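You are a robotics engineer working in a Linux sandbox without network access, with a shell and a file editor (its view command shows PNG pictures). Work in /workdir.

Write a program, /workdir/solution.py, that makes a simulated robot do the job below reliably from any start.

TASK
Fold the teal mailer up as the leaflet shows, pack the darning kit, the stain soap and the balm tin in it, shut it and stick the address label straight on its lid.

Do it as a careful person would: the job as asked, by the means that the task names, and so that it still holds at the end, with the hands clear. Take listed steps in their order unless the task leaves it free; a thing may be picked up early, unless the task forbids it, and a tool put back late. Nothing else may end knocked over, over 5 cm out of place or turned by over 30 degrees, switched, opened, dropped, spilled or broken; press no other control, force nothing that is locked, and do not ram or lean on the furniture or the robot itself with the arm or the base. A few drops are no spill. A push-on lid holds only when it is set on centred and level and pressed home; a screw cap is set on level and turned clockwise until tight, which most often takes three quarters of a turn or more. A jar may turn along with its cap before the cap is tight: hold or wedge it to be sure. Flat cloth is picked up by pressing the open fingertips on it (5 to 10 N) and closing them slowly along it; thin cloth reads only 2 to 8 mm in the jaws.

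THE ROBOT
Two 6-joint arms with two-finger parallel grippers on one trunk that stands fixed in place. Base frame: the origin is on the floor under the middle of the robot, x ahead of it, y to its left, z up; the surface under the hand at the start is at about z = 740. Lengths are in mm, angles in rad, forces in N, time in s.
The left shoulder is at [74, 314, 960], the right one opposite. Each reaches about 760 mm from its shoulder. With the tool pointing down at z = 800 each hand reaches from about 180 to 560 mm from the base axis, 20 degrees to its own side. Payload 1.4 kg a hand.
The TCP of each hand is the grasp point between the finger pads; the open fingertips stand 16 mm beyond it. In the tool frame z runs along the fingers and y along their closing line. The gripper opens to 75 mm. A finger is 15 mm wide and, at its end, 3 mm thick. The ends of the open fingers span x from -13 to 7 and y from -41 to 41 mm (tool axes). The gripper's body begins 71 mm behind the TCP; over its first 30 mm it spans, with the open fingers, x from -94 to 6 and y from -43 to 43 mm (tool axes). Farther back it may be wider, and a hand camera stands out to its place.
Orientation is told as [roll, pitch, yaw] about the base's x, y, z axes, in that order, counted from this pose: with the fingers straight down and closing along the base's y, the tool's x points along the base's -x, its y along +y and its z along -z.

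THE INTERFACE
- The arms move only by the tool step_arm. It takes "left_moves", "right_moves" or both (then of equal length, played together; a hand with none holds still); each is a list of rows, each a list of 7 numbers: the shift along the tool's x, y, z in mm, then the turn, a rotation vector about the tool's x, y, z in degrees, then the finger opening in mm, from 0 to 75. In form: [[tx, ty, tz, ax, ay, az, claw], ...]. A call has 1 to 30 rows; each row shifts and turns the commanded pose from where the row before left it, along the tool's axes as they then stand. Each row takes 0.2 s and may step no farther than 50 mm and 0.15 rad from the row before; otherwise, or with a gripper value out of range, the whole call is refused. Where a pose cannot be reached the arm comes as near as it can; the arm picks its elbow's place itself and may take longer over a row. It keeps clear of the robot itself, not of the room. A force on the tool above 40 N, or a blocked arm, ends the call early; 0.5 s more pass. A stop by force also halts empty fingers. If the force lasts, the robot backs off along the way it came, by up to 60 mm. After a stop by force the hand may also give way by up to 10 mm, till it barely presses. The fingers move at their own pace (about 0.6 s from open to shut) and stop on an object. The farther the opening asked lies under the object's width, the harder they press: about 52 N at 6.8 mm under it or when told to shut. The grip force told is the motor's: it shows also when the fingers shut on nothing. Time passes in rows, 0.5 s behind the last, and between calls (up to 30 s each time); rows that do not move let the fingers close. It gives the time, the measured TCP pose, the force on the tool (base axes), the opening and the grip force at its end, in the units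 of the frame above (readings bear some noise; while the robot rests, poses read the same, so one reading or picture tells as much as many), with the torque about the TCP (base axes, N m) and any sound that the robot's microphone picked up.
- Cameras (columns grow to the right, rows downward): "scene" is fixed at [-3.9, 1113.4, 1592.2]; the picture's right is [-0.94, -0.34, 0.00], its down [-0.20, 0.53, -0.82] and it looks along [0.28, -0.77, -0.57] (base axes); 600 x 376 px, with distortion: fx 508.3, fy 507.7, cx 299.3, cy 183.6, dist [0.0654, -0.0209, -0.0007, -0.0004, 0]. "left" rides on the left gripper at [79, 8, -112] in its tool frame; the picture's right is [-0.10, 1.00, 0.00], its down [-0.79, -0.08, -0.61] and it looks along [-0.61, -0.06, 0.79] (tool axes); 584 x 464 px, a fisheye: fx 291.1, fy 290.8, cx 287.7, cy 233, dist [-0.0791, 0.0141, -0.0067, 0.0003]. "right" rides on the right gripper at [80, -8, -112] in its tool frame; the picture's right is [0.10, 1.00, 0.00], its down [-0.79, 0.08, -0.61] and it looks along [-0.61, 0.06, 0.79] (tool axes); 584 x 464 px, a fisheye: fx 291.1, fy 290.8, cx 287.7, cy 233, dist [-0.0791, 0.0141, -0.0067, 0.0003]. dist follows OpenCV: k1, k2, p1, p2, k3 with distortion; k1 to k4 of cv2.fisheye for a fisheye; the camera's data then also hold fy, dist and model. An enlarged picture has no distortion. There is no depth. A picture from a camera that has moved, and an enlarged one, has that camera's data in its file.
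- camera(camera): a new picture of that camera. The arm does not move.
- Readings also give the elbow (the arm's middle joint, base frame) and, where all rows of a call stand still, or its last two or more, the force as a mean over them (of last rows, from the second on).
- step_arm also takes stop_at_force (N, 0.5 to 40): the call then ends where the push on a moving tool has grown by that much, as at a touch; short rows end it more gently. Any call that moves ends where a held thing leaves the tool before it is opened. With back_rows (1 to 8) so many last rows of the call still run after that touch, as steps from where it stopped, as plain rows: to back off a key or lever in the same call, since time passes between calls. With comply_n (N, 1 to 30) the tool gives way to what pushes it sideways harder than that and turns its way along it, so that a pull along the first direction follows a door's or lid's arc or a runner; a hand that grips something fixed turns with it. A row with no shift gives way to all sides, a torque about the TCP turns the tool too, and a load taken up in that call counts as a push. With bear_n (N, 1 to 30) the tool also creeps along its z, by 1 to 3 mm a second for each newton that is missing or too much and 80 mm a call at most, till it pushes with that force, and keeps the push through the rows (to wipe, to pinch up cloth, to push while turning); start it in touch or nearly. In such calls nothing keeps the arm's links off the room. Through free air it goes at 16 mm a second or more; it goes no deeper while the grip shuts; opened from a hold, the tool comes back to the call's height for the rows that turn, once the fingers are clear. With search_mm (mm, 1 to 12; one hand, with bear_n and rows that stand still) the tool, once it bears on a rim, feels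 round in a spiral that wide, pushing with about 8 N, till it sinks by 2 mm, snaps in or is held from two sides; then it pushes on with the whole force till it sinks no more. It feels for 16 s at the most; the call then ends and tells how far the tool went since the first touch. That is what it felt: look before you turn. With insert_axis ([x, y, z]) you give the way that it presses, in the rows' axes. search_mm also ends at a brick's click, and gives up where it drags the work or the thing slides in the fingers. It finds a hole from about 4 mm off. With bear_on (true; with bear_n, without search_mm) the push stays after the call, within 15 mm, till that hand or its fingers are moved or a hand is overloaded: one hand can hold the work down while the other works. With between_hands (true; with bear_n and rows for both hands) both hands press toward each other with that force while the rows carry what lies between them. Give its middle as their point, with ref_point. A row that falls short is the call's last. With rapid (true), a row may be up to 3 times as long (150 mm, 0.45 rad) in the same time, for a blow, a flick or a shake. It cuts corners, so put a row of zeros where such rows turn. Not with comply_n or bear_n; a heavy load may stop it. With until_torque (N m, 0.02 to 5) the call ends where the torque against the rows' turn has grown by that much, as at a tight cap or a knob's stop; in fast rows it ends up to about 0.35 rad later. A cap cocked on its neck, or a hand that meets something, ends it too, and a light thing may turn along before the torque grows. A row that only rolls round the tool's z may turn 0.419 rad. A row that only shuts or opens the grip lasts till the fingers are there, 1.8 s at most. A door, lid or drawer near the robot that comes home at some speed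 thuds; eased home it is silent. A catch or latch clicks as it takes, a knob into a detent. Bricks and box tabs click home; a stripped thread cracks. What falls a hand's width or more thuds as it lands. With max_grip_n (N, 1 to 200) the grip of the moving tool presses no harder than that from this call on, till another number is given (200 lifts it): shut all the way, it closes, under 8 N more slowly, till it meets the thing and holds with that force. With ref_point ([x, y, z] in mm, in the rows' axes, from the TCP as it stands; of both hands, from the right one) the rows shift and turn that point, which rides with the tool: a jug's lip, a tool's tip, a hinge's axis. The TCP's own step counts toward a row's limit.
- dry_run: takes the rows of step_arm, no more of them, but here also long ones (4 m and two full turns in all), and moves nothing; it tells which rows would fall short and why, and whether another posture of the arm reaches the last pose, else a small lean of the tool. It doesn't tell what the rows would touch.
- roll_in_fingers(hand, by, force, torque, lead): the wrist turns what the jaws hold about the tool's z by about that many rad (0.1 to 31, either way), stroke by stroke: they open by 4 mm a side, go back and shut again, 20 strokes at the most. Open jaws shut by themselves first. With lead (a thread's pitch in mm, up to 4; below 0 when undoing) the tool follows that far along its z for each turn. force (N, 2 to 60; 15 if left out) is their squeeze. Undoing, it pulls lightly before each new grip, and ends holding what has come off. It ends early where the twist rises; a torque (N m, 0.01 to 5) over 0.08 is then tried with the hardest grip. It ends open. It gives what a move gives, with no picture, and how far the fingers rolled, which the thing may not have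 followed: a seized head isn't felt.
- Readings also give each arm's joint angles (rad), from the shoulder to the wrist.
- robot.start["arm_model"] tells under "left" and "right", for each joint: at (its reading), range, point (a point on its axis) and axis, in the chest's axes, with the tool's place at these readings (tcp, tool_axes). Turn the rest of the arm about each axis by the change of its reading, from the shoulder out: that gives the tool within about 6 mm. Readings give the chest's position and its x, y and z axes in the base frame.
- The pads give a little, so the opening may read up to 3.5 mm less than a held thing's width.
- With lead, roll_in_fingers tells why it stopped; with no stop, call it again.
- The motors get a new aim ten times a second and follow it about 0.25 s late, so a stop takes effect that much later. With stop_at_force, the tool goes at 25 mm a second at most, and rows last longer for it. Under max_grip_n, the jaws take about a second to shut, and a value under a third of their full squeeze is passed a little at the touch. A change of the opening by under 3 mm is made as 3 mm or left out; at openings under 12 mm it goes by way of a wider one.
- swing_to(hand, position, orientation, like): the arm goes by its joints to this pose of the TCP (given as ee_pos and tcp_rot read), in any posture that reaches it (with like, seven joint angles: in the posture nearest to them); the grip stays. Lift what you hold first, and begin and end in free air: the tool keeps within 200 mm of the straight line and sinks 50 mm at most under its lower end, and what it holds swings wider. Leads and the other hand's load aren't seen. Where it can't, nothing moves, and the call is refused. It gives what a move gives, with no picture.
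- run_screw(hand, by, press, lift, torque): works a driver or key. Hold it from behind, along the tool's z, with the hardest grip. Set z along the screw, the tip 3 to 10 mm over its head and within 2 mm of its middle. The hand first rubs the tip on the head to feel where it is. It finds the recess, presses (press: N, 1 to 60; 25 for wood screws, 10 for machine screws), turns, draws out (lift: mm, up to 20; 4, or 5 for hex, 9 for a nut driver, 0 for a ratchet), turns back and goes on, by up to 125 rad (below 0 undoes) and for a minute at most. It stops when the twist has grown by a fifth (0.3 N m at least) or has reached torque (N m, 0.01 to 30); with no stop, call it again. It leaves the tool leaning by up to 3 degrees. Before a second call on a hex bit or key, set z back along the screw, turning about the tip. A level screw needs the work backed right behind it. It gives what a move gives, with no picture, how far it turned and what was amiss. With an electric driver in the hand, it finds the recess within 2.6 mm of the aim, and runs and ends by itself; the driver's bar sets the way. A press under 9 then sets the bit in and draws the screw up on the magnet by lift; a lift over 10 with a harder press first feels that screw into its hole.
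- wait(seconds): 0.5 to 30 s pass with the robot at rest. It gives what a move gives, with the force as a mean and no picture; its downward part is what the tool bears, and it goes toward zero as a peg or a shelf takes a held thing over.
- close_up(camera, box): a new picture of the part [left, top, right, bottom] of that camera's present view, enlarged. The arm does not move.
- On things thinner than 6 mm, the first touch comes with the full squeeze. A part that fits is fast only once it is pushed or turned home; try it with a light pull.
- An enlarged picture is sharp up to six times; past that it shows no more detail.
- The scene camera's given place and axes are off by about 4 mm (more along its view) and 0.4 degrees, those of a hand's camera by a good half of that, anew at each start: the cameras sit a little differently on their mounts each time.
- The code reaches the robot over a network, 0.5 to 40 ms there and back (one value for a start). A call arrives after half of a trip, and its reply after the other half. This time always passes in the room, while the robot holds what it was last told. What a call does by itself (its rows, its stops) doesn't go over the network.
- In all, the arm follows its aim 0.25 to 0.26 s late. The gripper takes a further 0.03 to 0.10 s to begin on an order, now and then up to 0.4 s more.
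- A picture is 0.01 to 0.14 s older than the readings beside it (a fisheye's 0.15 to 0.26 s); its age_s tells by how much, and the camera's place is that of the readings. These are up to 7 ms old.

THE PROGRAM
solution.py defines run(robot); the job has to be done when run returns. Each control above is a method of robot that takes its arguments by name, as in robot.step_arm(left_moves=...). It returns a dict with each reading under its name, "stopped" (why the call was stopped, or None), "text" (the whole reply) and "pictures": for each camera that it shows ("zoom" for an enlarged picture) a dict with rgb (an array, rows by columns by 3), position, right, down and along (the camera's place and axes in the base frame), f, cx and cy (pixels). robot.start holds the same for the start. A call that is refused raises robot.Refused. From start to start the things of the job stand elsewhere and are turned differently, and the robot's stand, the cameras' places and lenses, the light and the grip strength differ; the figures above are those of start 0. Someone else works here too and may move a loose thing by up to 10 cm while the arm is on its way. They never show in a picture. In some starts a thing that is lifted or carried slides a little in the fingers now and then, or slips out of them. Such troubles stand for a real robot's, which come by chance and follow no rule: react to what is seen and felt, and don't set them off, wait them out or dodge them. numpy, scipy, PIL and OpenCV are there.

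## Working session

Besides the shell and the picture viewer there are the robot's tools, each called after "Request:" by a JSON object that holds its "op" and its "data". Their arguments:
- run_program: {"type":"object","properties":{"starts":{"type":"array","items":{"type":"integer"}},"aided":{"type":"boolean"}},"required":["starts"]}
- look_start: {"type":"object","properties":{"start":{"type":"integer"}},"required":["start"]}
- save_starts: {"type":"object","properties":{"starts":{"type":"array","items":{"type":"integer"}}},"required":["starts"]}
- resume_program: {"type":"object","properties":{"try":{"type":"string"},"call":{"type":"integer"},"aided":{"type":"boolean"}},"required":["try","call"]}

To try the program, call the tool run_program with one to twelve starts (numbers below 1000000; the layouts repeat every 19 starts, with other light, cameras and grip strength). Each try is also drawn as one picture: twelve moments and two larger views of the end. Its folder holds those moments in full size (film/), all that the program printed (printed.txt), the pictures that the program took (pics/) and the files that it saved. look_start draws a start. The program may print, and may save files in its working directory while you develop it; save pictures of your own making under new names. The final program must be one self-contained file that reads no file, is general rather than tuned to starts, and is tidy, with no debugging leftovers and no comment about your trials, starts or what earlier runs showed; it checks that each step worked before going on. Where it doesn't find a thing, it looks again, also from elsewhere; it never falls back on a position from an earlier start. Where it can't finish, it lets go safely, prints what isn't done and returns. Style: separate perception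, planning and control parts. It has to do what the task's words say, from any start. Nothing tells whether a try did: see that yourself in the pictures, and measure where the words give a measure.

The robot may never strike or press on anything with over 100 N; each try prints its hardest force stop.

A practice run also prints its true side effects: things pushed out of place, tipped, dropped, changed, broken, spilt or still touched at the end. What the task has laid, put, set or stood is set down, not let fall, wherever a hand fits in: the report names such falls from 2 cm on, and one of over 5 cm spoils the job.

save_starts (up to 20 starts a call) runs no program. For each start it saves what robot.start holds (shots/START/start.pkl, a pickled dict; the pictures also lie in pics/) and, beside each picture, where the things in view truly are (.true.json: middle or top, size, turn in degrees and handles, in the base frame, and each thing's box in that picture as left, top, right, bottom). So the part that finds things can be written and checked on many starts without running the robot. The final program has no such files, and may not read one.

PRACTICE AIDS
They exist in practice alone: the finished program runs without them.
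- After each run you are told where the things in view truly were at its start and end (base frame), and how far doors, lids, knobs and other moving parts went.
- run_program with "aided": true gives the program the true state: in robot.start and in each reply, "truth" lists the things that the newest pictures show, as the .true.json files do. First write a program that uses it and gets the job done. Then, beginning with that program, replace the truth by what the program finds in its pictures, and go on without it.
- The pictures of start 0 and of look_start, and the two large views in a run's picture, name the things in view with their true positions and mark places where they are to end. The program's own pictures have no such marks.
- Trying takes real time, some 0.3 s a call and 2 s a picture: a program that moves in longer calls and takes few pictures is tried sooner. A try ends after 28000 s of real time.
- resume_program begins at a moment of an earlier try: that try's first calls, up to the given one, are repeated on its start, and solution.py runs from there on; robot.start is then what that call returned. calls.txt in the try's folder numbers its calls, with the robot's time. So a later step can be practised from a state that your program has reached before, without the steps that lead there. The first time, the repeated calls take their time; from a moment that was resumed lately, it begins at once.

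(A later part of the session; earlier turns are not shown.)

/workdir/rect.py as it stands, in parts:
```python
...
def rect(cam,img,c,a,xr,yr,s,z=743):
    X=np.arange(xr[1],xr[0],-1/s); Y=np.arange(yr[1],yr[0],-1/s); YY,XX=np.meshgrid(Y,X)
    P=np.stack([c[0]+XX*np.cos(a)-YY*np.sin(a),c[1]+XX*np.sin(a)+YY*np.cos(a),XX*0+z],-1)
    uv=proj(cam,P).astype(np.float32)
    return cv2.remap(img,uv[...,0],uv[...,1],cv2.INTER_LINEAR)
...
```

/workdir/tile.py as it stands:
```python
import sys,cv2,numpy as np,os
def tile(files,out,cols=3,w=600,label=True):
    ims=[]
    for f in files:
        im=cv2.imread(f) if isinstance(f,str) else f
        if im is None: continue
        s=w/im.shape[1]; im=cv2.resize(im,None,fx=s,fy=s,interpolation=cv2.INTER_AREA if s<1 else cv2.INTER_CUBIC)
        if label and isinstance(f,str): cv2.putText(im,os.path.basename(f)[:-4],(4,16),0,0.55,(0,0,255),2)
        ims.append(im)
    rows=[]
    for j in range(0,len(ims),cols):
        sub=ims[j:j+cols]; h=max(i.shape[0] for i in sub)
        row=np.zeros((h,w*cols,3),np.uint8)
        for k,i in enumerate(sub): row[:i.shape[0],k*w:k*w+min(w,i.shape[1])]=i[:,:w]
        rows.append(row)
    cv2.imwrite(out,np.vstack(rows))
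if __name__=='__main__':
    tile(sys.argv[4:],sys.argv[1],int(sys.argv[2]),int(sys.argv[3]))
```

```bash
cd /workdir; d=$(ls -d runs/* | tail -1); echo $d; cut -c1-400 $d/printed.txt; ls $d/pics
```

```text
runs/003_start9
/workdir/runs/003_start9 ['.link', 'solution.py', 'printed.txt', 'pics']
0.0 [297.5, 254.2, 977.0] [-0.002, 0.017, -0.002] [0.5, 0.3, 0.5] [0.159, 0.065, 0.0, 1.773, 1.321, 1.567, 0.157] None ['scene', 'right', 'left']
time_s: 0.7
left_ee_pos: [297.5, 254.3, 977.0]
left_tcp_rot: [-0.002, 0.017, 0.0]
left_wrist_force: [0.0, -0.8, 0.2]
left_mean force: [0.58, -0.1, -0.01]
left_moment: [0.0, 0.02, 0.01]
left_gripper_width: 75.0
left_grasp_force: 0.0
left_joint angles: [0.157, 0.065, 0.0, 1.773, 1.321, 1.567, 0.157]
left_elbow: [95.9, 294.1, 1222.9]
right_ee_pos: [291.2, -414.0, 985.9]
right_tcp_rot: [-0.012, 0.004, -0.003]
right_wrist_force: [-0.3, 0.0, 0.3]
right_mean force: [-0.14, 0.06, 0.06]
right_moment: [-0.03, -0.02, -0.01]
right_gripper_width: 75.0
right_grasp_force: 0.0
right_joint angles: [-0.386, 0.096, 0.0, 1.702, 1.342, 1.585, -0.382]
right_elbow: [102.0, -317.0, 1223.1]
left joints allow a turn about the tool's z of: [2.269, -1.92]
chest position: [0.1, -0.1, 959.9]
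chest axes: [[1.0, 0.0, 0.0], [0.0, 1.0, 0.0], [0.0, 0.0, 1.0]]
dict_keys(['stopped', 'text', 'time_s', 'left_ee_pos', 'left_tcp_rot', 'left_wrist_force', 'left_mean force', 'left_moment', 'left_gripper_width', 'left_grasp_force', 'left_joint angles', 'left_elbow', 'right_ee_pos', 'right_tcp_rot', 'right_wrist_force', 'right_mean force', 'right_moment', 'right_gripper_width', 'right_grasp_force', 'right_joint angles', 'right_elbow', "left joints allow a turn a
0.7 [297.5, 254.3, 977.0] [-0.002, 0.017, 0.0] [0.0, -0.8, 0.2] [0.157, 0.065, 0.0, 1.773, 1.321, 1.567, 0.157] None []
1.4 [297.5, 254.3, 977.0] [-0.002, 0.017, 0.0] [0.9, -0.3, -0.1] [0.157, 0.065, 0.0, 1.773, 1.321, 1.567, 0.157] None []
2.2 [297.5, 254.3, 977.0] [-0.002, 0.017, 0.0] [0.3, 0.4, 0.1] [0.157, 0.065, 0.0, 1.773, 1.321, 1.567, 0.157] None []
2.9 [297.5, 254.3, 977.0] [-0.002, 0.017, 0.0] [-1.0, 0.2, 0.5] [0.157, 0.065, 0.0, 1.773, 1.321, 1.567, 0.157] None []
3.6 [297.4, 254.6, 976.2] [-0.002, 0.017, 0.0] [0.0, 0.4, 1.3] [0.157, 0.065, 0.0, 1.777, 1.316, 1.567, 0.157] None []
4.3 [296.8, 254.1, 973.9] [-0.002, 0.019, -0.002] [0.1, 0.8, -0.1] [0.159, 0.065, 0.0, 1.787, 1.309, 1.566, 0.157] None []
5.0 [297.6, 254.6, 972.0] [-0.002, 0.016, 0.0] [2.5, -0.4, 1.5] [0.157, 0.065, 0.0, 1.794, 1.3, 1.567, 0.157] None []
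5.7 [297.0, 254.1, 970.3] [-0.002, 0.018, -0.002] [2.1, 0.1, 1.2] [0.159, 0.065, 0.0, 1.801, 1.293, 1.566, 0.157] None []
6.4 [297.0, 254.5, 970.3] [-0.002, 0.018, 0.0] [0.5, 0.4, -0.2] [0.159, 0.065, 0.0, 1.801, 1.293, 1.567, 0.157] None []
7.2 [296.9, 254.7, 970.9] [-0.002, 0.019, 0.0] [-0.3, -0.5, -0.9] [0.157, 0.065, 0.0, 1.798, 1.299, 1.567, 0.157] None []
7.9 [296.6, 254.3, 973.3] [-0.002, 0.019, -0.002] [0.6, 0.5, -0.2] [0.159, 0.065, 0.0, 1.791, 1.307, 1.566, 0.157] None []
8.6 [297.1, 254.7, 975.1] [-0.002, 0.019, 0.0] [-1.1, 0.5, -0.8] [0.157, 0.065, 0.0, 1.782, 1.314, 1.567, 0.157] None []
9.3 [298.4, 255.2, 975.9] [-0.002, 0.016, 0.0] [-4.8, -0.1, -2.6] [0.155, 0.066, 0.0, 1.777, 1.314, 1.567, 0.155] None []
10.0 [300.0, 254.6, 975.8] [-0.002, 0.017, 0.0] [-0.9, -0.3, 0.1] [0.157, 0.073, 0.0, 1.77, 1.314, 1.567, 0.157] None []
10.7 [302.8, 254.1, 976.2] [-0.002, 0.016, 0.0] [-2.1, 0.7, 0.0] [0.157, 0.084, 0.0, 1.756, 1.318, 1.567, 0.155] None []
11.4 [304.5, 254.0, 976.1] [-0.002, 0.017, 0.0] [-0.7, -0.3, -0.2] [0.155, 0.091, 0.0, 1.749, 1.319, 1.567, 0.155] None []
12.1 [304.4, 254.0, 976.0] [-0.002, 0.017, 0.0] [1.6, -1.0, -0.6] [0.155, 0.091, 0.0, 1.751, 1.318, 1.567, 0.155] None []
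12.8 [301.9, 254.1, 975.6] [-0.002, 0.019, -0.002] [1.4, -0.2, -0.1] [0.157, 0.084, 0.0, 1.759, 1.318, 1.567, 0.155] None []
13.6 [300.1, 254.4, 976.3] [-0.002, 0.017, -0.002] [1.4, -0.2, 1.3] [0.157, 0.075, 0.0, 1.765, 1.318, 1.567, 0.155] None []
14.3 [298.8, 254.2, 976.1] [-0.002, 0.019, -0.003] [2.4, -0.5, 0.4] [0.159, 0.07, 0.0, 1.772, 1.318, 1.567, 0.155] None []
15.8 [297.9, 154.2, 880.0] [-0.004, 0.012, -0.003] [0.5, 0.7, 1.4] [0.473, 0.255, 0.0, 1.946, 0.951, 1.562, 0.469] None []
17.3 [297.8, 154.1, 880.0] [-0.004, 0.012, -0.003] [0.4, 0.8, 0.4] [0.473, 0.255, 0.0, 1.946, 0.951, 1.562, 0.469] None []
18.8 [295.7, 254.1, 972.8] [-0.002, 0.023, 0.0] [-0.1, -1.2, -0.1] [0.159, 0.063, 0.0, 1.792, 1.307, 1.566, 0.161] None []
20.3 [295.8, 254.1, 972.8] [0.0, 0.023, 0.002] [-0.6, -0.9, -0.7] [0.159, 0.065, 0.0, 1.792, 1.307, 1.567, 0.161] None []
21.8 [297.6, 255.3, 976.2] [-0.01, 0.014, -0.518] [2.3, -0.3, 1.2] [0.234, 0.059, 0.0, 1.782, 1.318, 1.566, -0.284] None []
23.1 [295.8, 254.7, 975.4] [-0.014, 0.283, -0.527] [-1.6, 0.9, -1.2] [0.274, 0.286, 0.0, 1.602, 1.531, 1.627, -0.244] None []
23.8 [295.4, 254.6, 974.1] [-0.058, 0.276, -0.527] [-1.8, -0.4, -0.2] [0.251, 0.29, 0.0, 1.602, 1.532, 1.59, -0.265] None []
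27.4 [294.7, 255.3, 971.0] [0.311, -0.377, -0.258] [0.2, -1.1, 0.0] [0.412, -0.276, 0.0, 2.124, 0.967, 1.934, 0.152] None []
{'stopped': None, 'text': 'left hand would fall short: row 1 (row 1: joint 4 at its end (1 is at the shoulder); short by 267.0 mm and 0.0 rad; no clear posture reaches the last pose from here)', 'left hand would fall short': 'row 1 (row 1: joint 4 at its end (1 is at the shoulder); short by 267.0 mm and 0.0 rad; no clear posture reaches the last pose from here)', 'truth': [{'name': 'teal mailer', 
29.7 [372.4, 290.6, 816.6] [0.309, -0.4, -0.248] [-0.6, -0.3, 1.4] [0.187, 0.19, 0.0, 2.37, 0.164, 1.855, -0.059] None []
34.4 [402.7, 305.3, 748.7] [0.311, -0.391, -0.251] [0.8, -0.9, 0.7] [0.124, 0.501, 0.0, 2.311, -0.096, 1.829, -0.122] stopped in row 20 (left hand): the force on the tool changed by as much as was asked; the commanded pose now lies on the row's line, as far along as the tool got []
time_s: 34.4
left_ee_pos: [402.7, 305.3, 748.7]
left_tcp_rot: [0.311, -0.391, -0.251]
left_wrist_force: [0.8, -0.9, 0.7]
left_moment: [0.02, 0.04, 0.0]
left_gripper_width: 0.0
left_grasp_force: 40.1
left_joint angles: [0.124, 0.501, 0.0, 2.311, -0.096, 1.829, -0.122]
left_elbow: [205.8, 282.0, 1192.1]
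right_ee_pos: [291.2, -414.0, 985.9]
right_tcp_rot: [-0.012, 0.004, -0.003]
right_wrist_force: [-0.1, 0.6, -0.2]
right_moment: [-0.02, -0.02, -0.02]
right_gripper_width: 75.0
right_grasp_force: 0.1
right_joint angles: [-0.386, 0.096, 0.0, 1.702, 1.342, 1.585, -0.382]
right_elbow: [102.0, -317.0, 1223.1]
left joints allow a turn about the tool's z of: [1.92, -2.269]
chest position: [0.1, -0.1, 959.9]
chest axes: [[1.0, 0.0, 0.0], [0.0, 1.0, 0.0], [0.0, 0.0, 1.0]]
stopped in row 20 (left hand): the force on the tool changed by as much as was asked; the commanded pose now lies on the row's line, as far along as the tool got
35.3 [402.8, 305.3, 748.6] [0.311, -0.391, -0.251] [-1.2, -1.3, 0.9] [0.124, 0.501, 0.0, 2.311, -0.096, 1.829, -0.122] None []
36.0 [402.9, 305.4, 748.6] [0.311, -0.391, -0.251] [-3.4, 0.2, 3.2] [0.124, 0.501, 0.0, 2.309, -0.094, 1.829, -0.122] None []
36.7 [403.0, 305.5, 748.5] [0.311, -0.389, -0.253] [-4.6, -1.2, 6.2] [0.124, 0.503, 0.0, 2.309, -0.094, 1.829, -0.124] None []
37.5 [403.1, 305.5, 748.4] [0.311, -0.388, -0.255] [-7.9, -0.8, 12.1] [0.124, 0.504, 0.0, 2.306, -0.089, 1.831, -0.124] None []
38.2 [403.5, 305.6, 748.3] [0.311, -0.382, -0.255] [-10.7, -2.3, 17.0] [0.124, 0.506, 0.0, 2.3, -0.082, 1.831, -0.126] None []
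38.9 [403.6, 305.5, 748.4] [0.314, -0.375, -0.258] [-10.6, -4.8, 17.8] [0.126, 0.508, 0.0, 2.293, -0.073, 1.834, -0.127] None []
dict_keys(['stopped', 'text', 'taken', 'truth', 'pictures']) [{'name': 'teal mailer', 'centre': [436.0, 37.0, 741.0], 'size': [206.0, 128.0, 3.0], 'yaw': -104.0, 'tilt': 0, 'foot_top_z': [740.0, 743.0]}, {'name': 'darning kit', 'centre': [434.0, 381.0, 748.0], 'size': [75.0, 48.0, 17.0], 'yaw': -53.0, 'tilt': 0, 'foot_top_z': [740.0, 757.0]}, {'name': 'teal mailer inside', 'top': [440.0, 36.0, 743
40.0 [387.9, 297.6, 787.9] [0.306, -0.398, -0.253] [1.3, -0.2, -1.1] [0.154, 0.325, 0.0, 2.349, 0.044, 1.836, -0.096] None []
000_left.json
000_left.png
000_right.json
000_right.png
000_scene.json
000_scene.png
044_scene.json
044_scene.png
045_left.json
045_left.png
```

```bash
mkdir -p /workdir/src /workdir/exp; cd /workdir; cat > src/geom.py <<'E'
import numpy as np
from scipy.spatial.transform import Rotation

DOWN = np.diag([-1.0, 1.0, -1.0])
EX, EY, EZ = np.eye(3)


def vec(*a):
    return np.array(a, float)


def unit(v):
    return np.asarray(v, float) / np.linalg.norm(v)


def rot(axis, deg):
    return Rotation.from_rotvec(unit(axis) * np.radians(deg)).as_matrix()


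def rotvec(R):
    return Rotation.from_matrix(R).as_rotvec()


def exp_rot(w):
    a = np.sqrt(w[0] ** 2 + w[1] ** 2 + w[2] ** 2)
    K = np.array([[0, -w[2], w[1]], [w[2], 0, -w[0]], [-w[1], w[0], 0]])
    if a < 1e-9:
        return np.eye(3) + K
    return np.eye(3) + np.sin(a) / a * K + (1 - np.cos(a)) / a ** 2 * K @ K


def pose(p=(0, 0, 0), R=None):
    T = np.eye(4)
    T[:3, 3] = p
    if R is not None:
        T[:3, :3] = R
    return T


def inv(T):
    return pose(-T[:3, :3].T @ T[:3, 3], T[:3, :3].T)


def apply(T, P):
    return np.asarray(P, float) @ T[:3, :3].T + T[:3, 3]


def shifted(T, d):
    return pose(T[:3, 3] + d, T[:3, :3])


def hinge(point, axis, deg):
    R = rot(axis, deg)
    return pose(np.asarray(point, float) - R @ point, R)


def blend(A, B, s):
    w = rotvec(A[:3, :3].T @ B[:3, :3])
    return pose(A[:3, 3] + s * (B[:3, 3] - A[:3, 3]), A[:3, :3] @ exp_rot(s * w))


def gap(A, B):
    """Distance (mm) and angle (degrees) between two poses."""
    return (np.linalg.norm(A[:3, 3] - B[:3, 3]),
            np.degrees(np.linalg.norm(rotvec(A[:3, :3].T @ B[:3, :3]))))


def heading(T):
    return np.degrees(np.arctan2(T[1, 0], T[0, 0]))


def wrap(deg, period=360.0):
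    return (deg + period / 2) % period - period / 2


def tool_axes(along, camera_side):
    """Tool orientation from the fingers' direction and the side on which the camera rides."""
    z = unit(along)
    x = unit(np.asarray(camera_side, float) - z * (z @ camera_side))
    return np.column_stack([x, np.cross(z, x), z])


def from_rpy(rpy):
    return Rotation.from_euler('xyz', rpy).as_matrix() @ DOWN


def to_rpy(R):
    return Rotation.from_matrix(R @ DOWN).as_euler('xyz')


class Chain:
    """Forward and inverse kinematics of one arm, from the model that the robot tells."""
    USED = [0, 1, 3, 4, 5, 6]

    def __init__(self, model, chest):
        def pick(key):
            return np.array(model[key], float)[self.USED]
        self.at, self.range = pick('at'), pick('range')
        self.point = pick('point') + chest
        self.axis = pick('axis') / np.linalg.norm(pick('axis'), axis=1)[:, None]
        axes = Rotation.from_matrix(np.array(model['tool_axes']).T).as_matrix()
        self.home = pose(np.array(model['tcp']) + chest, axes)

    def frames(self, q):
        """Tool pose, and a point on and the direction of each joint's axis."""
        R, t = np.eye(3), np.zeros(3)
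        points, axes = np.empty((6, 3)), np.empty((6, 3))
        for i in range(6):
            points[i], axes[i] = R @ self.point[i] + t, R @ self.axis[i]
            R = R @ exp_rot(self.axis[i] * (q[i] - self.at[i]))
            t = points[i] - R @ self.point[i]
        return pose(t, R) @ self.home, points, axes

    def fk(self, q):
        return self.frames(q)[0]

    def jacobian(self, q):
        T, points, axes = self.frames(q)
        return T, np.vstack([np.cross(axes, T[:3, 3] - points).T, axes.T])

    def ik(self, T, q0, steps=40):
        """Joint angles (limits not applied) nearest to q0 for pose T, and the remaining error."""
        q = np.array(q0, float)
        weight = vec(1, 1, 1, 200, 200, 200)
        for _ in range(steps):
            now, J = self.jacobian(q)
            e = np.r_[T[:3, 3] - now[:3, 3], rotvec(T[:3, :3] @ now[:3, :3].T)] * weight
            if np.linalg.norm(e) < 0.05:
                break
            J = J * weight[:, None]
            dq = np.linalg.solve(J.T @ J + 30 * np.eye(6), J.T @ e)
            q += dq * min(1.0, 0.4 / np.abs(dq).max())
        return q, np.linalg.norm(e)

    def margin(self, q):
        return min((q - self.range[:, 0]).min(), (self.range[:, 1] - q).min())
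E
cat > exp/x0.py <<'E'
# experiment helper: simple driver
import sys,pickle,numpy as np
sys.path.insert(0,'/workdir/src')
from geom import *
np.set_printoptions(precision=1,suppress=True,linewidth=200)
class Rig:
    def __init__(s,robot):
        s.r=robot; s.log=[]; s.last=robot.start
        import os
        st=robot.start if 'arm_model' in robot.start else pickle.load(open('/workdir/shots/9/start.pkl','rb'))
        s.ch={h:Chain(st['arm_model'][h],np.array(st['chest position'])) for h in ('left','right')}
        s.cmd={h:s.meas(h) for h in s.ch}; s.g={h:s.last[h+'_gripper_width'] for h in s.ch}
    def meas(s,h): return pose(s.last[h+'_ee_pos'],from_rpy(s.last[h+'_tcp_rot']))
    def q(s,h): return np.array(s.last[h+'_joint angles'])[Chain.USED]
    def move(s,h,Ts,g=None,step=30,dstep=7,**kw):
        if not isinstance(Ts,list): Ts=[Ts]
        if g is not None: s.g[h]=g
        path=[s.cmd[h]]
        for T in Ts:
            d,a=gap(path[-1],T); n=max(1,int(np.ceil(max(d/step,a/dstep)))); A=path[-1]
            path+=[blend(A,T,(i+1)/n) for i in range(n)]
        for k in range(0,len(path)-1,30):
            P=path[k:k+31]
            rows=[]
            for A,B in zip(P,P[1:]):
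                D=inv(A)@B; rows.append([*map(float,D[:3,3]),*map(float,np.degrees(rotvec(D[:3,:3]))),float(s.g[h])])
            s.last=s.r.step_arm(**{h+'_moves':rows},**kw)
            s.cmd[h]=P[-1]
            d,a=gap(s.meas(h),P[-1])
            if s.last['stopped'] or 'short' in s.last['text']:
                print('STOP',s.last['stopped'],[l for l in s.last['text'].split('\n') if 'short' in l]); s.cmd[h]=s.meas(h); break
        return s.last
    def pic(s,cam,box=None,tag=''):
        r=s.r.close_up(camera=cam,box=[int(b) for b in box]) if box is not None else s.r.camera(camera=cam)
        p=list(r['pictures'].values())[0]
        s.log.append(dict(tag=tag,cam=cam,pic=p,truth=r.get('truth'),read={k:v for k,v in s.last.items() if k not in('pictures','truth')}))
        return p,r.get('truth')
    def save(s): pickle.dump(s.log,open('log.pkl','wb'))
E
cat > solution.py <<'E'
import sys; sys.path.insert(0,'/workdir/exp')
from x0 import *
def run(robot):
    R=Rig(robot)
    for h in R.ch: print(h,gap(R.ch[h].fk(R.q(h)),R.meas(h)))
    # right hand as model, left looks
    R.move('right',pose((400,-60,900),tool_axes((0,0,-1),(-1,0,0))),g=30)
    R.move('left',pose((400,200,900),tool_axes((0,-1,-0.7),(0,0,1))))
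    R.pic('left'); R.pic('left',[200,40,400,240]); R.pic('scene',[180,60,420,260])
    R.move('right',pose((400,-60,900),tool_axes((0,0,-1),(0,1,0))),g=30)
    R.pic('left'); R.pic('left',[200,40,400,240]); R.pic('scene',[180,60,420,260])
    R.move('right',pose((400,-60,900),tool_axes((0,0,-1),(0,1,0))),g=0);R.move('right',[R.cmd['right']]*3)
    R.pic('left',[200,40,400,240]);R.pic('right');R.pic('right',[220,130,360,270])
    R.move('left',pose((350,330,950),DOWN))
    R.move('right',pose((330,-400,950),DOWN),g=75)
    for b in ([215,160,440,370],[215,170,330,270],[320,160,440,270],[230,270,350,370]): R.pic('scene',b)
    R.save()
E
```

```text
(no output)
```

Request:
{"op": "run_program", "data": {"starts": [9]}}

```text
start 9: the program ran to its end; ended at 19 s after 20 calls; force stops 0; side effects: none; picture: runs/004_start9/film.png
truly, at the start (base frame, mm): teal mailer middle [436.0, 37.0, 741.0], turned -104.0 degrees; darning kit middle [434.0, 381.0, 748.0], turned -53.0 degrees; teal mailer inside top [440.0, 36.0, 743.0], turned -104.0 degrees; stain soap middle [655.0, 276.0, 748.0], turned -172.0 degrees; balm tin middle [629.0, 367.0, 748.0], turned 85.0 degrees; address label middle [432.0, -355.0, 815.0], turned -90.0 degrees; teal mailer left front ear middle [373.0, 185.0, 741.0], turned to -0.0 degrees (shut 90.0, open 0.0); label feeder middle [470.0, -354.0, 777.0], turned -90.0 degrees; teal mailer left wall top middle [478.0, 207.0, 741.0], turned to 0.0 degrees (shut 90.0, open 0.0); teal mailer left inner wall middle [486.0, 243.0, 741.0], turned to 0.0 degrees (shut 90.0, open 0.0); teal mailer left outer wall middle [469.0, 171.0, 741.0], turned to 0.0 degrees (shut 90.0, open 0.0); teal mailer front wall middle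 [341.0, 60.0, 741.0], turned to 0.0 degrees (shut 90.0, open 0.0); teal mailer right inner wall middle [385.0, -168.0, 741.0], turned to 0.0 degrees (shut 90.0, open 0.0); teal mailer left back ear middle [560.0, 139.0, 741.0], turned to 0.0 degrees (shut 90.0, open 0.0); teal mailer right wall top middle [394.0, -133.0, 741.0], turned to 0.0 degrees (shut 90.0, open 0.0); teal mailer right front ear middle [311.0, -65.0, 741.0], turned to -0.0 degrees (shut 90.0, open 0.0)
truly, at the end (base frame, mm): teal mailer middle [436.0, 37.0, 741.0], turned -104.0 degrees; darning kit middle [434.0, 381.0, 748.0], turned -53.0 degrees; teal mailer inside top [440.0, 36.0, 743.0], turned -104.0 degrees; stain soap middle [655.0, 276.0, 748.0], turned -172.0 degrees; balm tin middle [629.0, 367.0, 748.0], turned 85.0 degrees; address label middle [432.0, -355.0, 815.0], turned -90.0 degrees; label feeder middle [470.0, -354.0, 777.0], turned -90.0 degrees; teal mailer left front ear middle [373.0, 185.0, 741.0], turned to -0.0 degrees (shut 90.0, open 0.0); teal mailer left inner wall middle [486.0, 243.0, 741.0], turned to 0.0 degrees (shut 90.0, open 0.0); teal mailer left wall top middle [478.0, 207.0, 741.0], turned to 0.0 degrees (shut 90.0, open 0.0); teal mailer left outer wall middle [469.0, 171.0, 741.0], turned to 0.0 degrees (shut 90.0, open 0.0); teal mailer right inner wall middle [385.0, -168.0, 741.0], turned to 0.0 degrees (shut 90.0, open 0.0); teal mailer front wall middle [341.0, 60.0, 741.0], turned to 0.0 degrees (shut 90.0, open 0.0); teal mailer right wall top middle [394.0, -133.0, 741.0], turned to 0.0 degrees (shut 90.0, open 0.0); teal mailer left back ear middle [560.0, 139.0, 741.0], turned to 0.0 degrees (shut 90.0, open 0.0); teal mailer right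 outer wall middle [403.0, -96.0, 741.0], turned to 0.0 degrees (shut 90.0, open 0.0)
truly, parts that move: teal mailer left front ear turns from 90 (shut) to 0 (open) degrees: -0 at the start, -0 to -0 on the way, -0 at the end; teal mailer left wall top turns from 90 (shut) to 0 (open) degrees: 0 at the start, 0 to 0 on the way, 0 at the end; teal mailer left inner wall turns from 90 (shut) to 0 (open) degrees: 0 at the start, 0 to 0 on the way, 0 at the end; teal mailer left outer wall turns from 90 (shut) to 0 (open) degrees: 0 at the start, 0 to 0 on the way, 0 at the end; teal mailer front wall turns from 90 (shut) to 0 (open) degrees: 0 at the start, 0 to 0 on the way, 0 at the end; teal mailer right inner wall turns from 90 (shut) to 0 (open) degrees: 0 at the start, 0 to 0 on the way, 0 at the end; teal mailer left back ear turns from 90 (shut) to 0 (open) degrees: 0 at the start, 0 to 0 on the way, 0 at the end; teal mailer right wall top turns from 90 (shut) to 0 (open) degrees: 0 at the start, 0 to 0 on the way, 0 at the end
left (np.float64(0.08433155884783267), np.float64(0.08120186874550303))
right (np.float64(0.16255224219454012), np.float64(0.0878276992871598))
```

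```bash
cd /workdir; d=$(ls -d runs/* | tail -1); echo $d; cut -c1-400 $d/printed.txt; ls $d/pics/*.png; python3 tile.py v/a.png 3 600 $(ls $d/pics/*.png | sed -n 4,12p)
```

```text
runs/004_start9
left (np.float64(0.08433155884783267), np.float64(0.08120186874550303))
right (np.float64(0.16255224219454012), np.float64(0.0878276992871598))
runs/004_start9/pics/000_left.png
runs/004_start9/pics/000_right.png
runs/004_start9/pics/000_scene.png
runs/004_start9/pics/004_left.png
runs/004_start9/pics/005_zoom.png
runs/004_start9/pics/006_zoom.png
runs/004_start9/pics/008_left.png
runs/004_start9/pics/009_zoom.png
runs/004_start9/pics/010_zoom.png
runs/004_start9/pics/014_zoom.png
runs/004_start9/pics/015_right.png
runs/004_start9/pics/016_zoom.png
runs/004_start9/pics/020_zoom.png
runs/004_start9/pics/021_zoom.png
runs/004_start9/pics/022_zoom.png
runs/004_start9/pics/023_zoom.png
```

View /workdir/v/a.png

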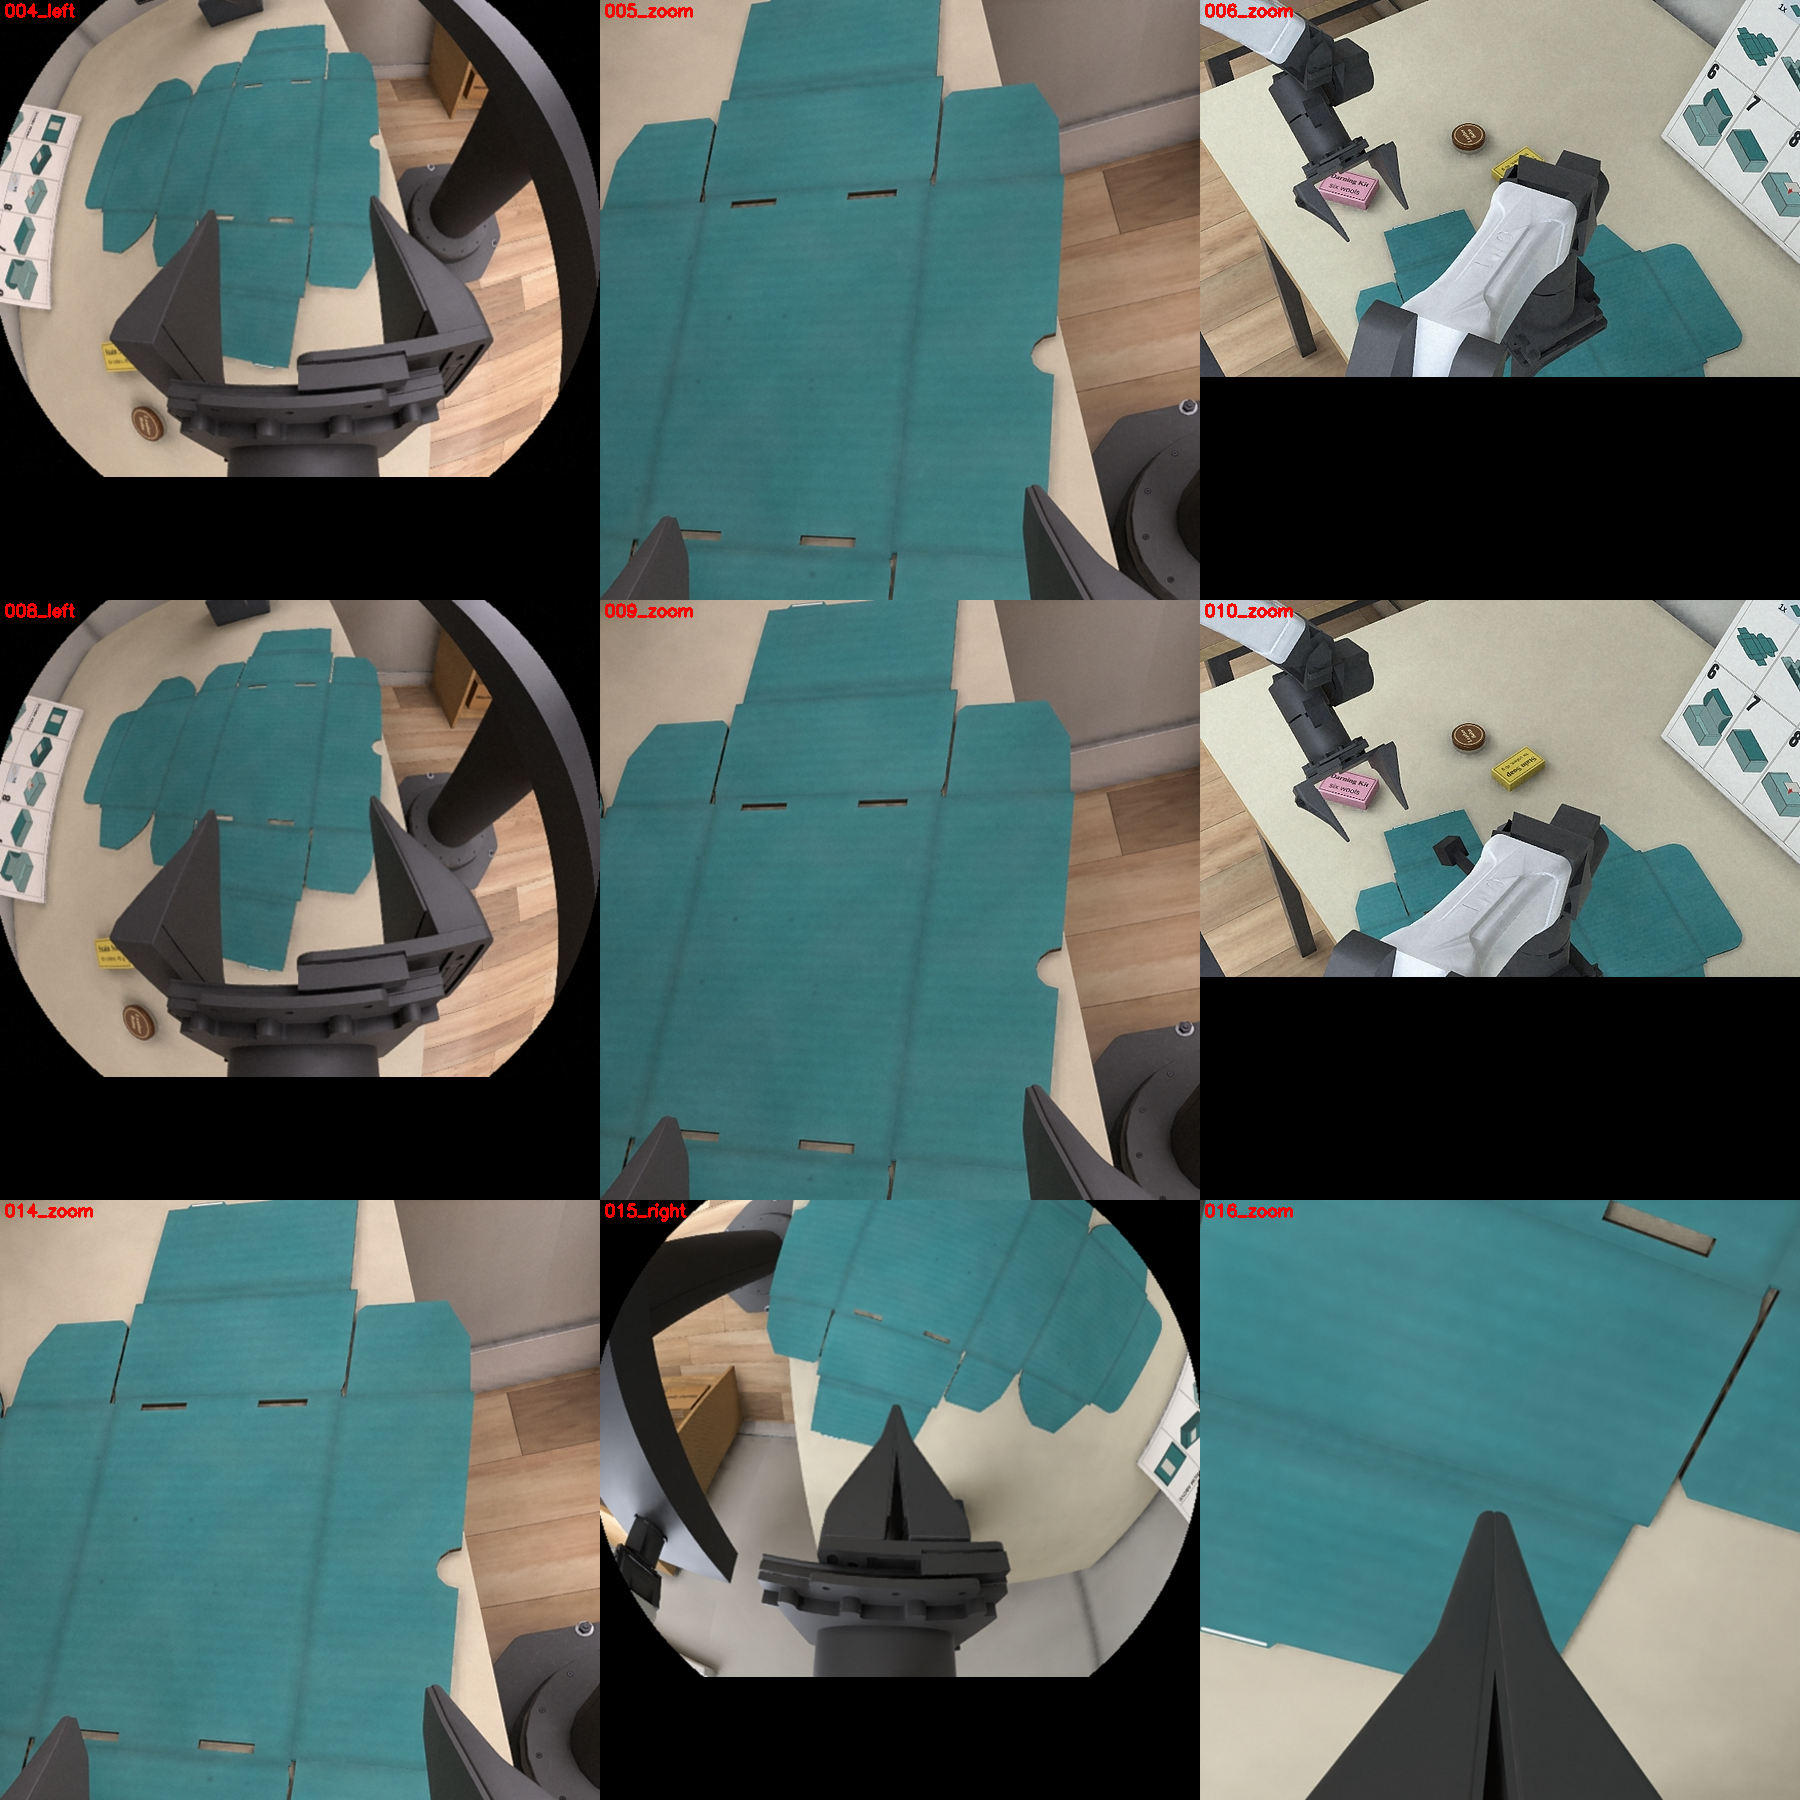

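```bash
cd /workdir; cat > g2.py <<'E'
import pickle,numpy as np,cv2
from rect import *
L=pickle.load(open('runs/004_start9/log.pkl','rb'))
p=L[-4]['pic']
s=2.5
im=rect(p,p['rgb'][:,:,::-1].copy(),(436,37),np.radians(-14),(-160,350),(-280,280),s,743)
for X in range(-150,350,50):
    y=int((350-X)*s); cv2.line(im,(0,y),(1400,y),(0,0,255),1); cv2.putText(im,str(X),(0,y-2),0,.5,(0,0,255))
for Y in range(-250,260,50):
    x=int((280-Y)*s); cv2.line(im,(x,0),(x,1400),(0,0,255),1); cv2.putText(im,str(Y),(x+2,12),0,.5,(0,0,255))
cv2.imwrite('v/a.png',im)
E
python3 g2.py
cat > solution.py <<'E'
import sys; sys.path.insert(0,'/workdir/exp')
from x0 import *
def run(robot):
    R=Rig(robot)
    def rest(h): R.move(h,[R.cmd[h]]*3)
    R.move('right',pose((400,-130,900),tool_axes((0,0,-1),(-1,0,0))),g=30)
    R.move('left',pose((400,130,1000),tool_axes((0,-1,0.45),(0,0,1)))); rest('left')
    R.pic('left',[140,30,440,300])
    R.move('right',pose((400,-130,900),tool_axes((0,0,-1),(0,1,0))),g=30); rest('right')
    R.pic('left',[140,30,440,300])
    R.move('right',pose((400,-130,900),tool_axes((0,0,-1),(0,1,0))),g=0);rest('right')
    R.pic('left',[140,30,440,300])
    R.move('right',pose((400,-130,900),tool_axes((0,0,-1),(0,1,0))),g=75);rest('right')
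    R.pic('left',[140,30,440,300])
    R.save()
E
```

```text
(no output)
```

View /workdir/v/a.png

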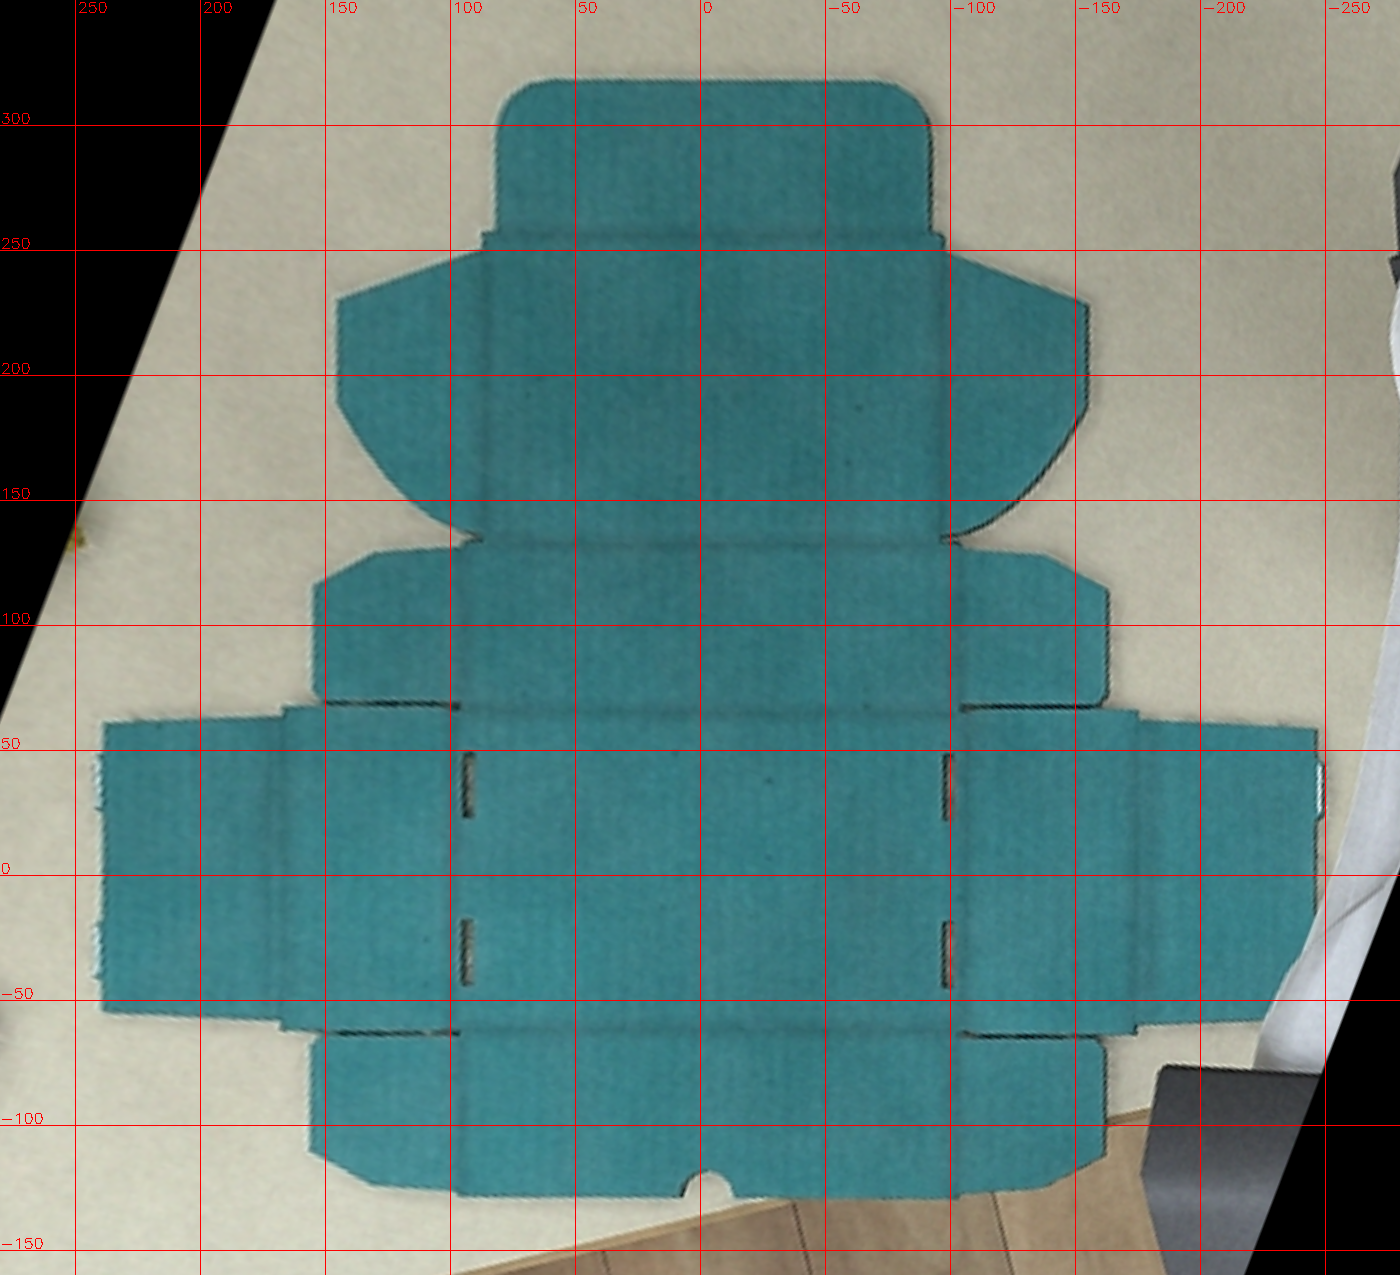

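Request:
{"op": "run_program", "data": {"starts": [9], "aided": true}}

```text
start 9: the program ran to its end; ended at 14 s after 13 calls; force stops 0; side effects: none; picture: runs/005_start9/film.png
truly, at the start (base frame, mm): teal mailer middle [436.0, 37.0, 741.0], turned -104.0 degrees; darning kit middle [434.0, 381.0, 748.0], turned -53.0 degrees; teal mailer inside top [440.0, 36.0, 743.0], turned -104.0 degrees; stain soap middle [655.0, 276.0, 748.0], turned -172.0 degrees; balm tin middle [629.0, 367.0, 748.0], turned 85.0 degrees; address label middle [432.0, -355.0, 815.0], turned -90.0 degrees; teal mailer left front ear middle [373.0, 185.0, 741.0], turned to -0.0 degrees (shut 90.0, open 0.0); label feeder middle [470.0, -354.0, 777.0], turned -90.0 degrees; teal mailer left wall top middle [478.0, 207.0, 741.0], turned to 0.0 degrees (shut 90.0, open 0.0); teal mailer left inner wall middle [486.0, 243.0, 741.0], turned to 0.0 degrees (shut 90.0, open 0.0); teal mailer left outer wall middle [469.0, 171.0, 741.0], turned to 0.0 degrees (shut 90.0, open 0.0); teal mailer front wall middle [341.0, 60.0, 741.0], turned to 0.0 degrees (shut 90.0, open 0.0); teal mailer right inner wall middle [385.0, -168.0, 741.0], turned to 0.0 degrees (shut 90.0, open 0.0); teal mailer left back ear middle [560.0, 139.0, 741.0], turned to 0.0 degrees (shut 90.0, open 0.0); teal mailer right wall top middle [394.0, -133.0, 741.0], turned to 0.0 degrees (shut 90.0, open 0.0); teal mailer right front ear middle [311.0, -65.0, 741.0], turned to -0.0 degrees (shut 90.0, open 0.0)
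truly, at the end (base frame, mm): teal mailer middle [436.0, 37.0, 741.0], turned -104.0 degrees; darning kit middle [434.0, 381.0, 748.0], turned -53.0 degrees; teal mailer inside top [440.0, 36.0, 743.0], turned -104.0 degrees; stain soap middle [655.0, 276.0, 748.0], turned -172.0 degrees; balm tin middle [629.0, 367.0, 748.0], turned 85.0 degrees; address label middle [432.0, -355.0, 815.0], turned -90.0 degrees; teal mailer right wall top middle [394.0, -133.0, 741.0], turned to 0.0 degrees (shut 90.0, open 0.0); teal mailer right outer wall middle [403.0, -96.0, 741.0], turned to 0.0 degrees (shut 90.0, open 0.0); teal mailer right inner wall middle [385.0, -168.0, 741.0], turned to 0.0 degrees (shut 90.0, open 0.0); teal mailer right back ear middle [499.0, -111.0, 741.0], turned to 0.0 degrees (shut 90.0, open 0.0); teal mailer right front ear middle [311.0, -65.0, 741.0], turned to -0.0 degrees (shut 90.0, open 0.0); teal mailer left front ear middle [373.0, 185.0, 741.0], turned to -0.0 degrees (shut 90.0, open 0.0); teal mailer back wall middle [531.0, 14.0, 741.0], turned to -0.0 degrees (shut 90.0, open 0.0); teal mailer right lid wing middle [597.0, -124.0, 741.0], turned to 0.0 degrees (shut 90.0, open 0.0); teal mailer front wall middle [341.0, 60.0, 741.0], turned to 0.0 degrees (shut 90.0, open 0.0); label feeder middle [470.0, -354.0, 777.0], turned -90.0 degrees
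truly, parts that move: teal mailer left front ear turns from 90 (shut) to 0 (open) degrees: -0 at the start, -0 to -0 on the way, -0 at the end; teal mailer left wall top turns from 90 (shut) to 0 (open) degrees: 0 at the start, 0 to 0 on the way, 0 at the end; teal mailer left inner wall turns from 90 (shut) to 0 (open) degrees: 0 at the start, 0 to 0 on the way, 0 at the end; teal mailer left outer wall turns from 90 (shut) to 0 (open) degrees: 0 at the start, 0 to 0 on the way, 0 at the end; teal mailer front wall turns from 90 (shut) to 0 (open) degrees: 0 at the start, 0 to 0 on the way, 0 at the end; teal mailer right inner wall turns from 90 (shut) to 0 (open) degrees: 0 at the start, 0 to 0 on the way, 0 at the end; teal mailer left back ear turns from 90 (shut) to 0 (open) degrees: 0 at the start, 0 to 0 on the way, 0 at the end; teal mailer right wall top turns from 90 (shut) to 0 (open) degrees: 0 at the start, 0 to 0 on the way, 0 at the end
STOP None ['left hand out of reach, approached as far as the arm can: row 5 (row 5: joint 4 at its end (1 is at the shoulder); short by 8.0 mm and 0.122 rad)']
```

```bash
cd /workdir; d=$(ls -d runs/* | tail -1); python3 tile.py v/b.png 2 800 $(ls $d/pics/*zoom.png)
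```

```text
(no output)
```

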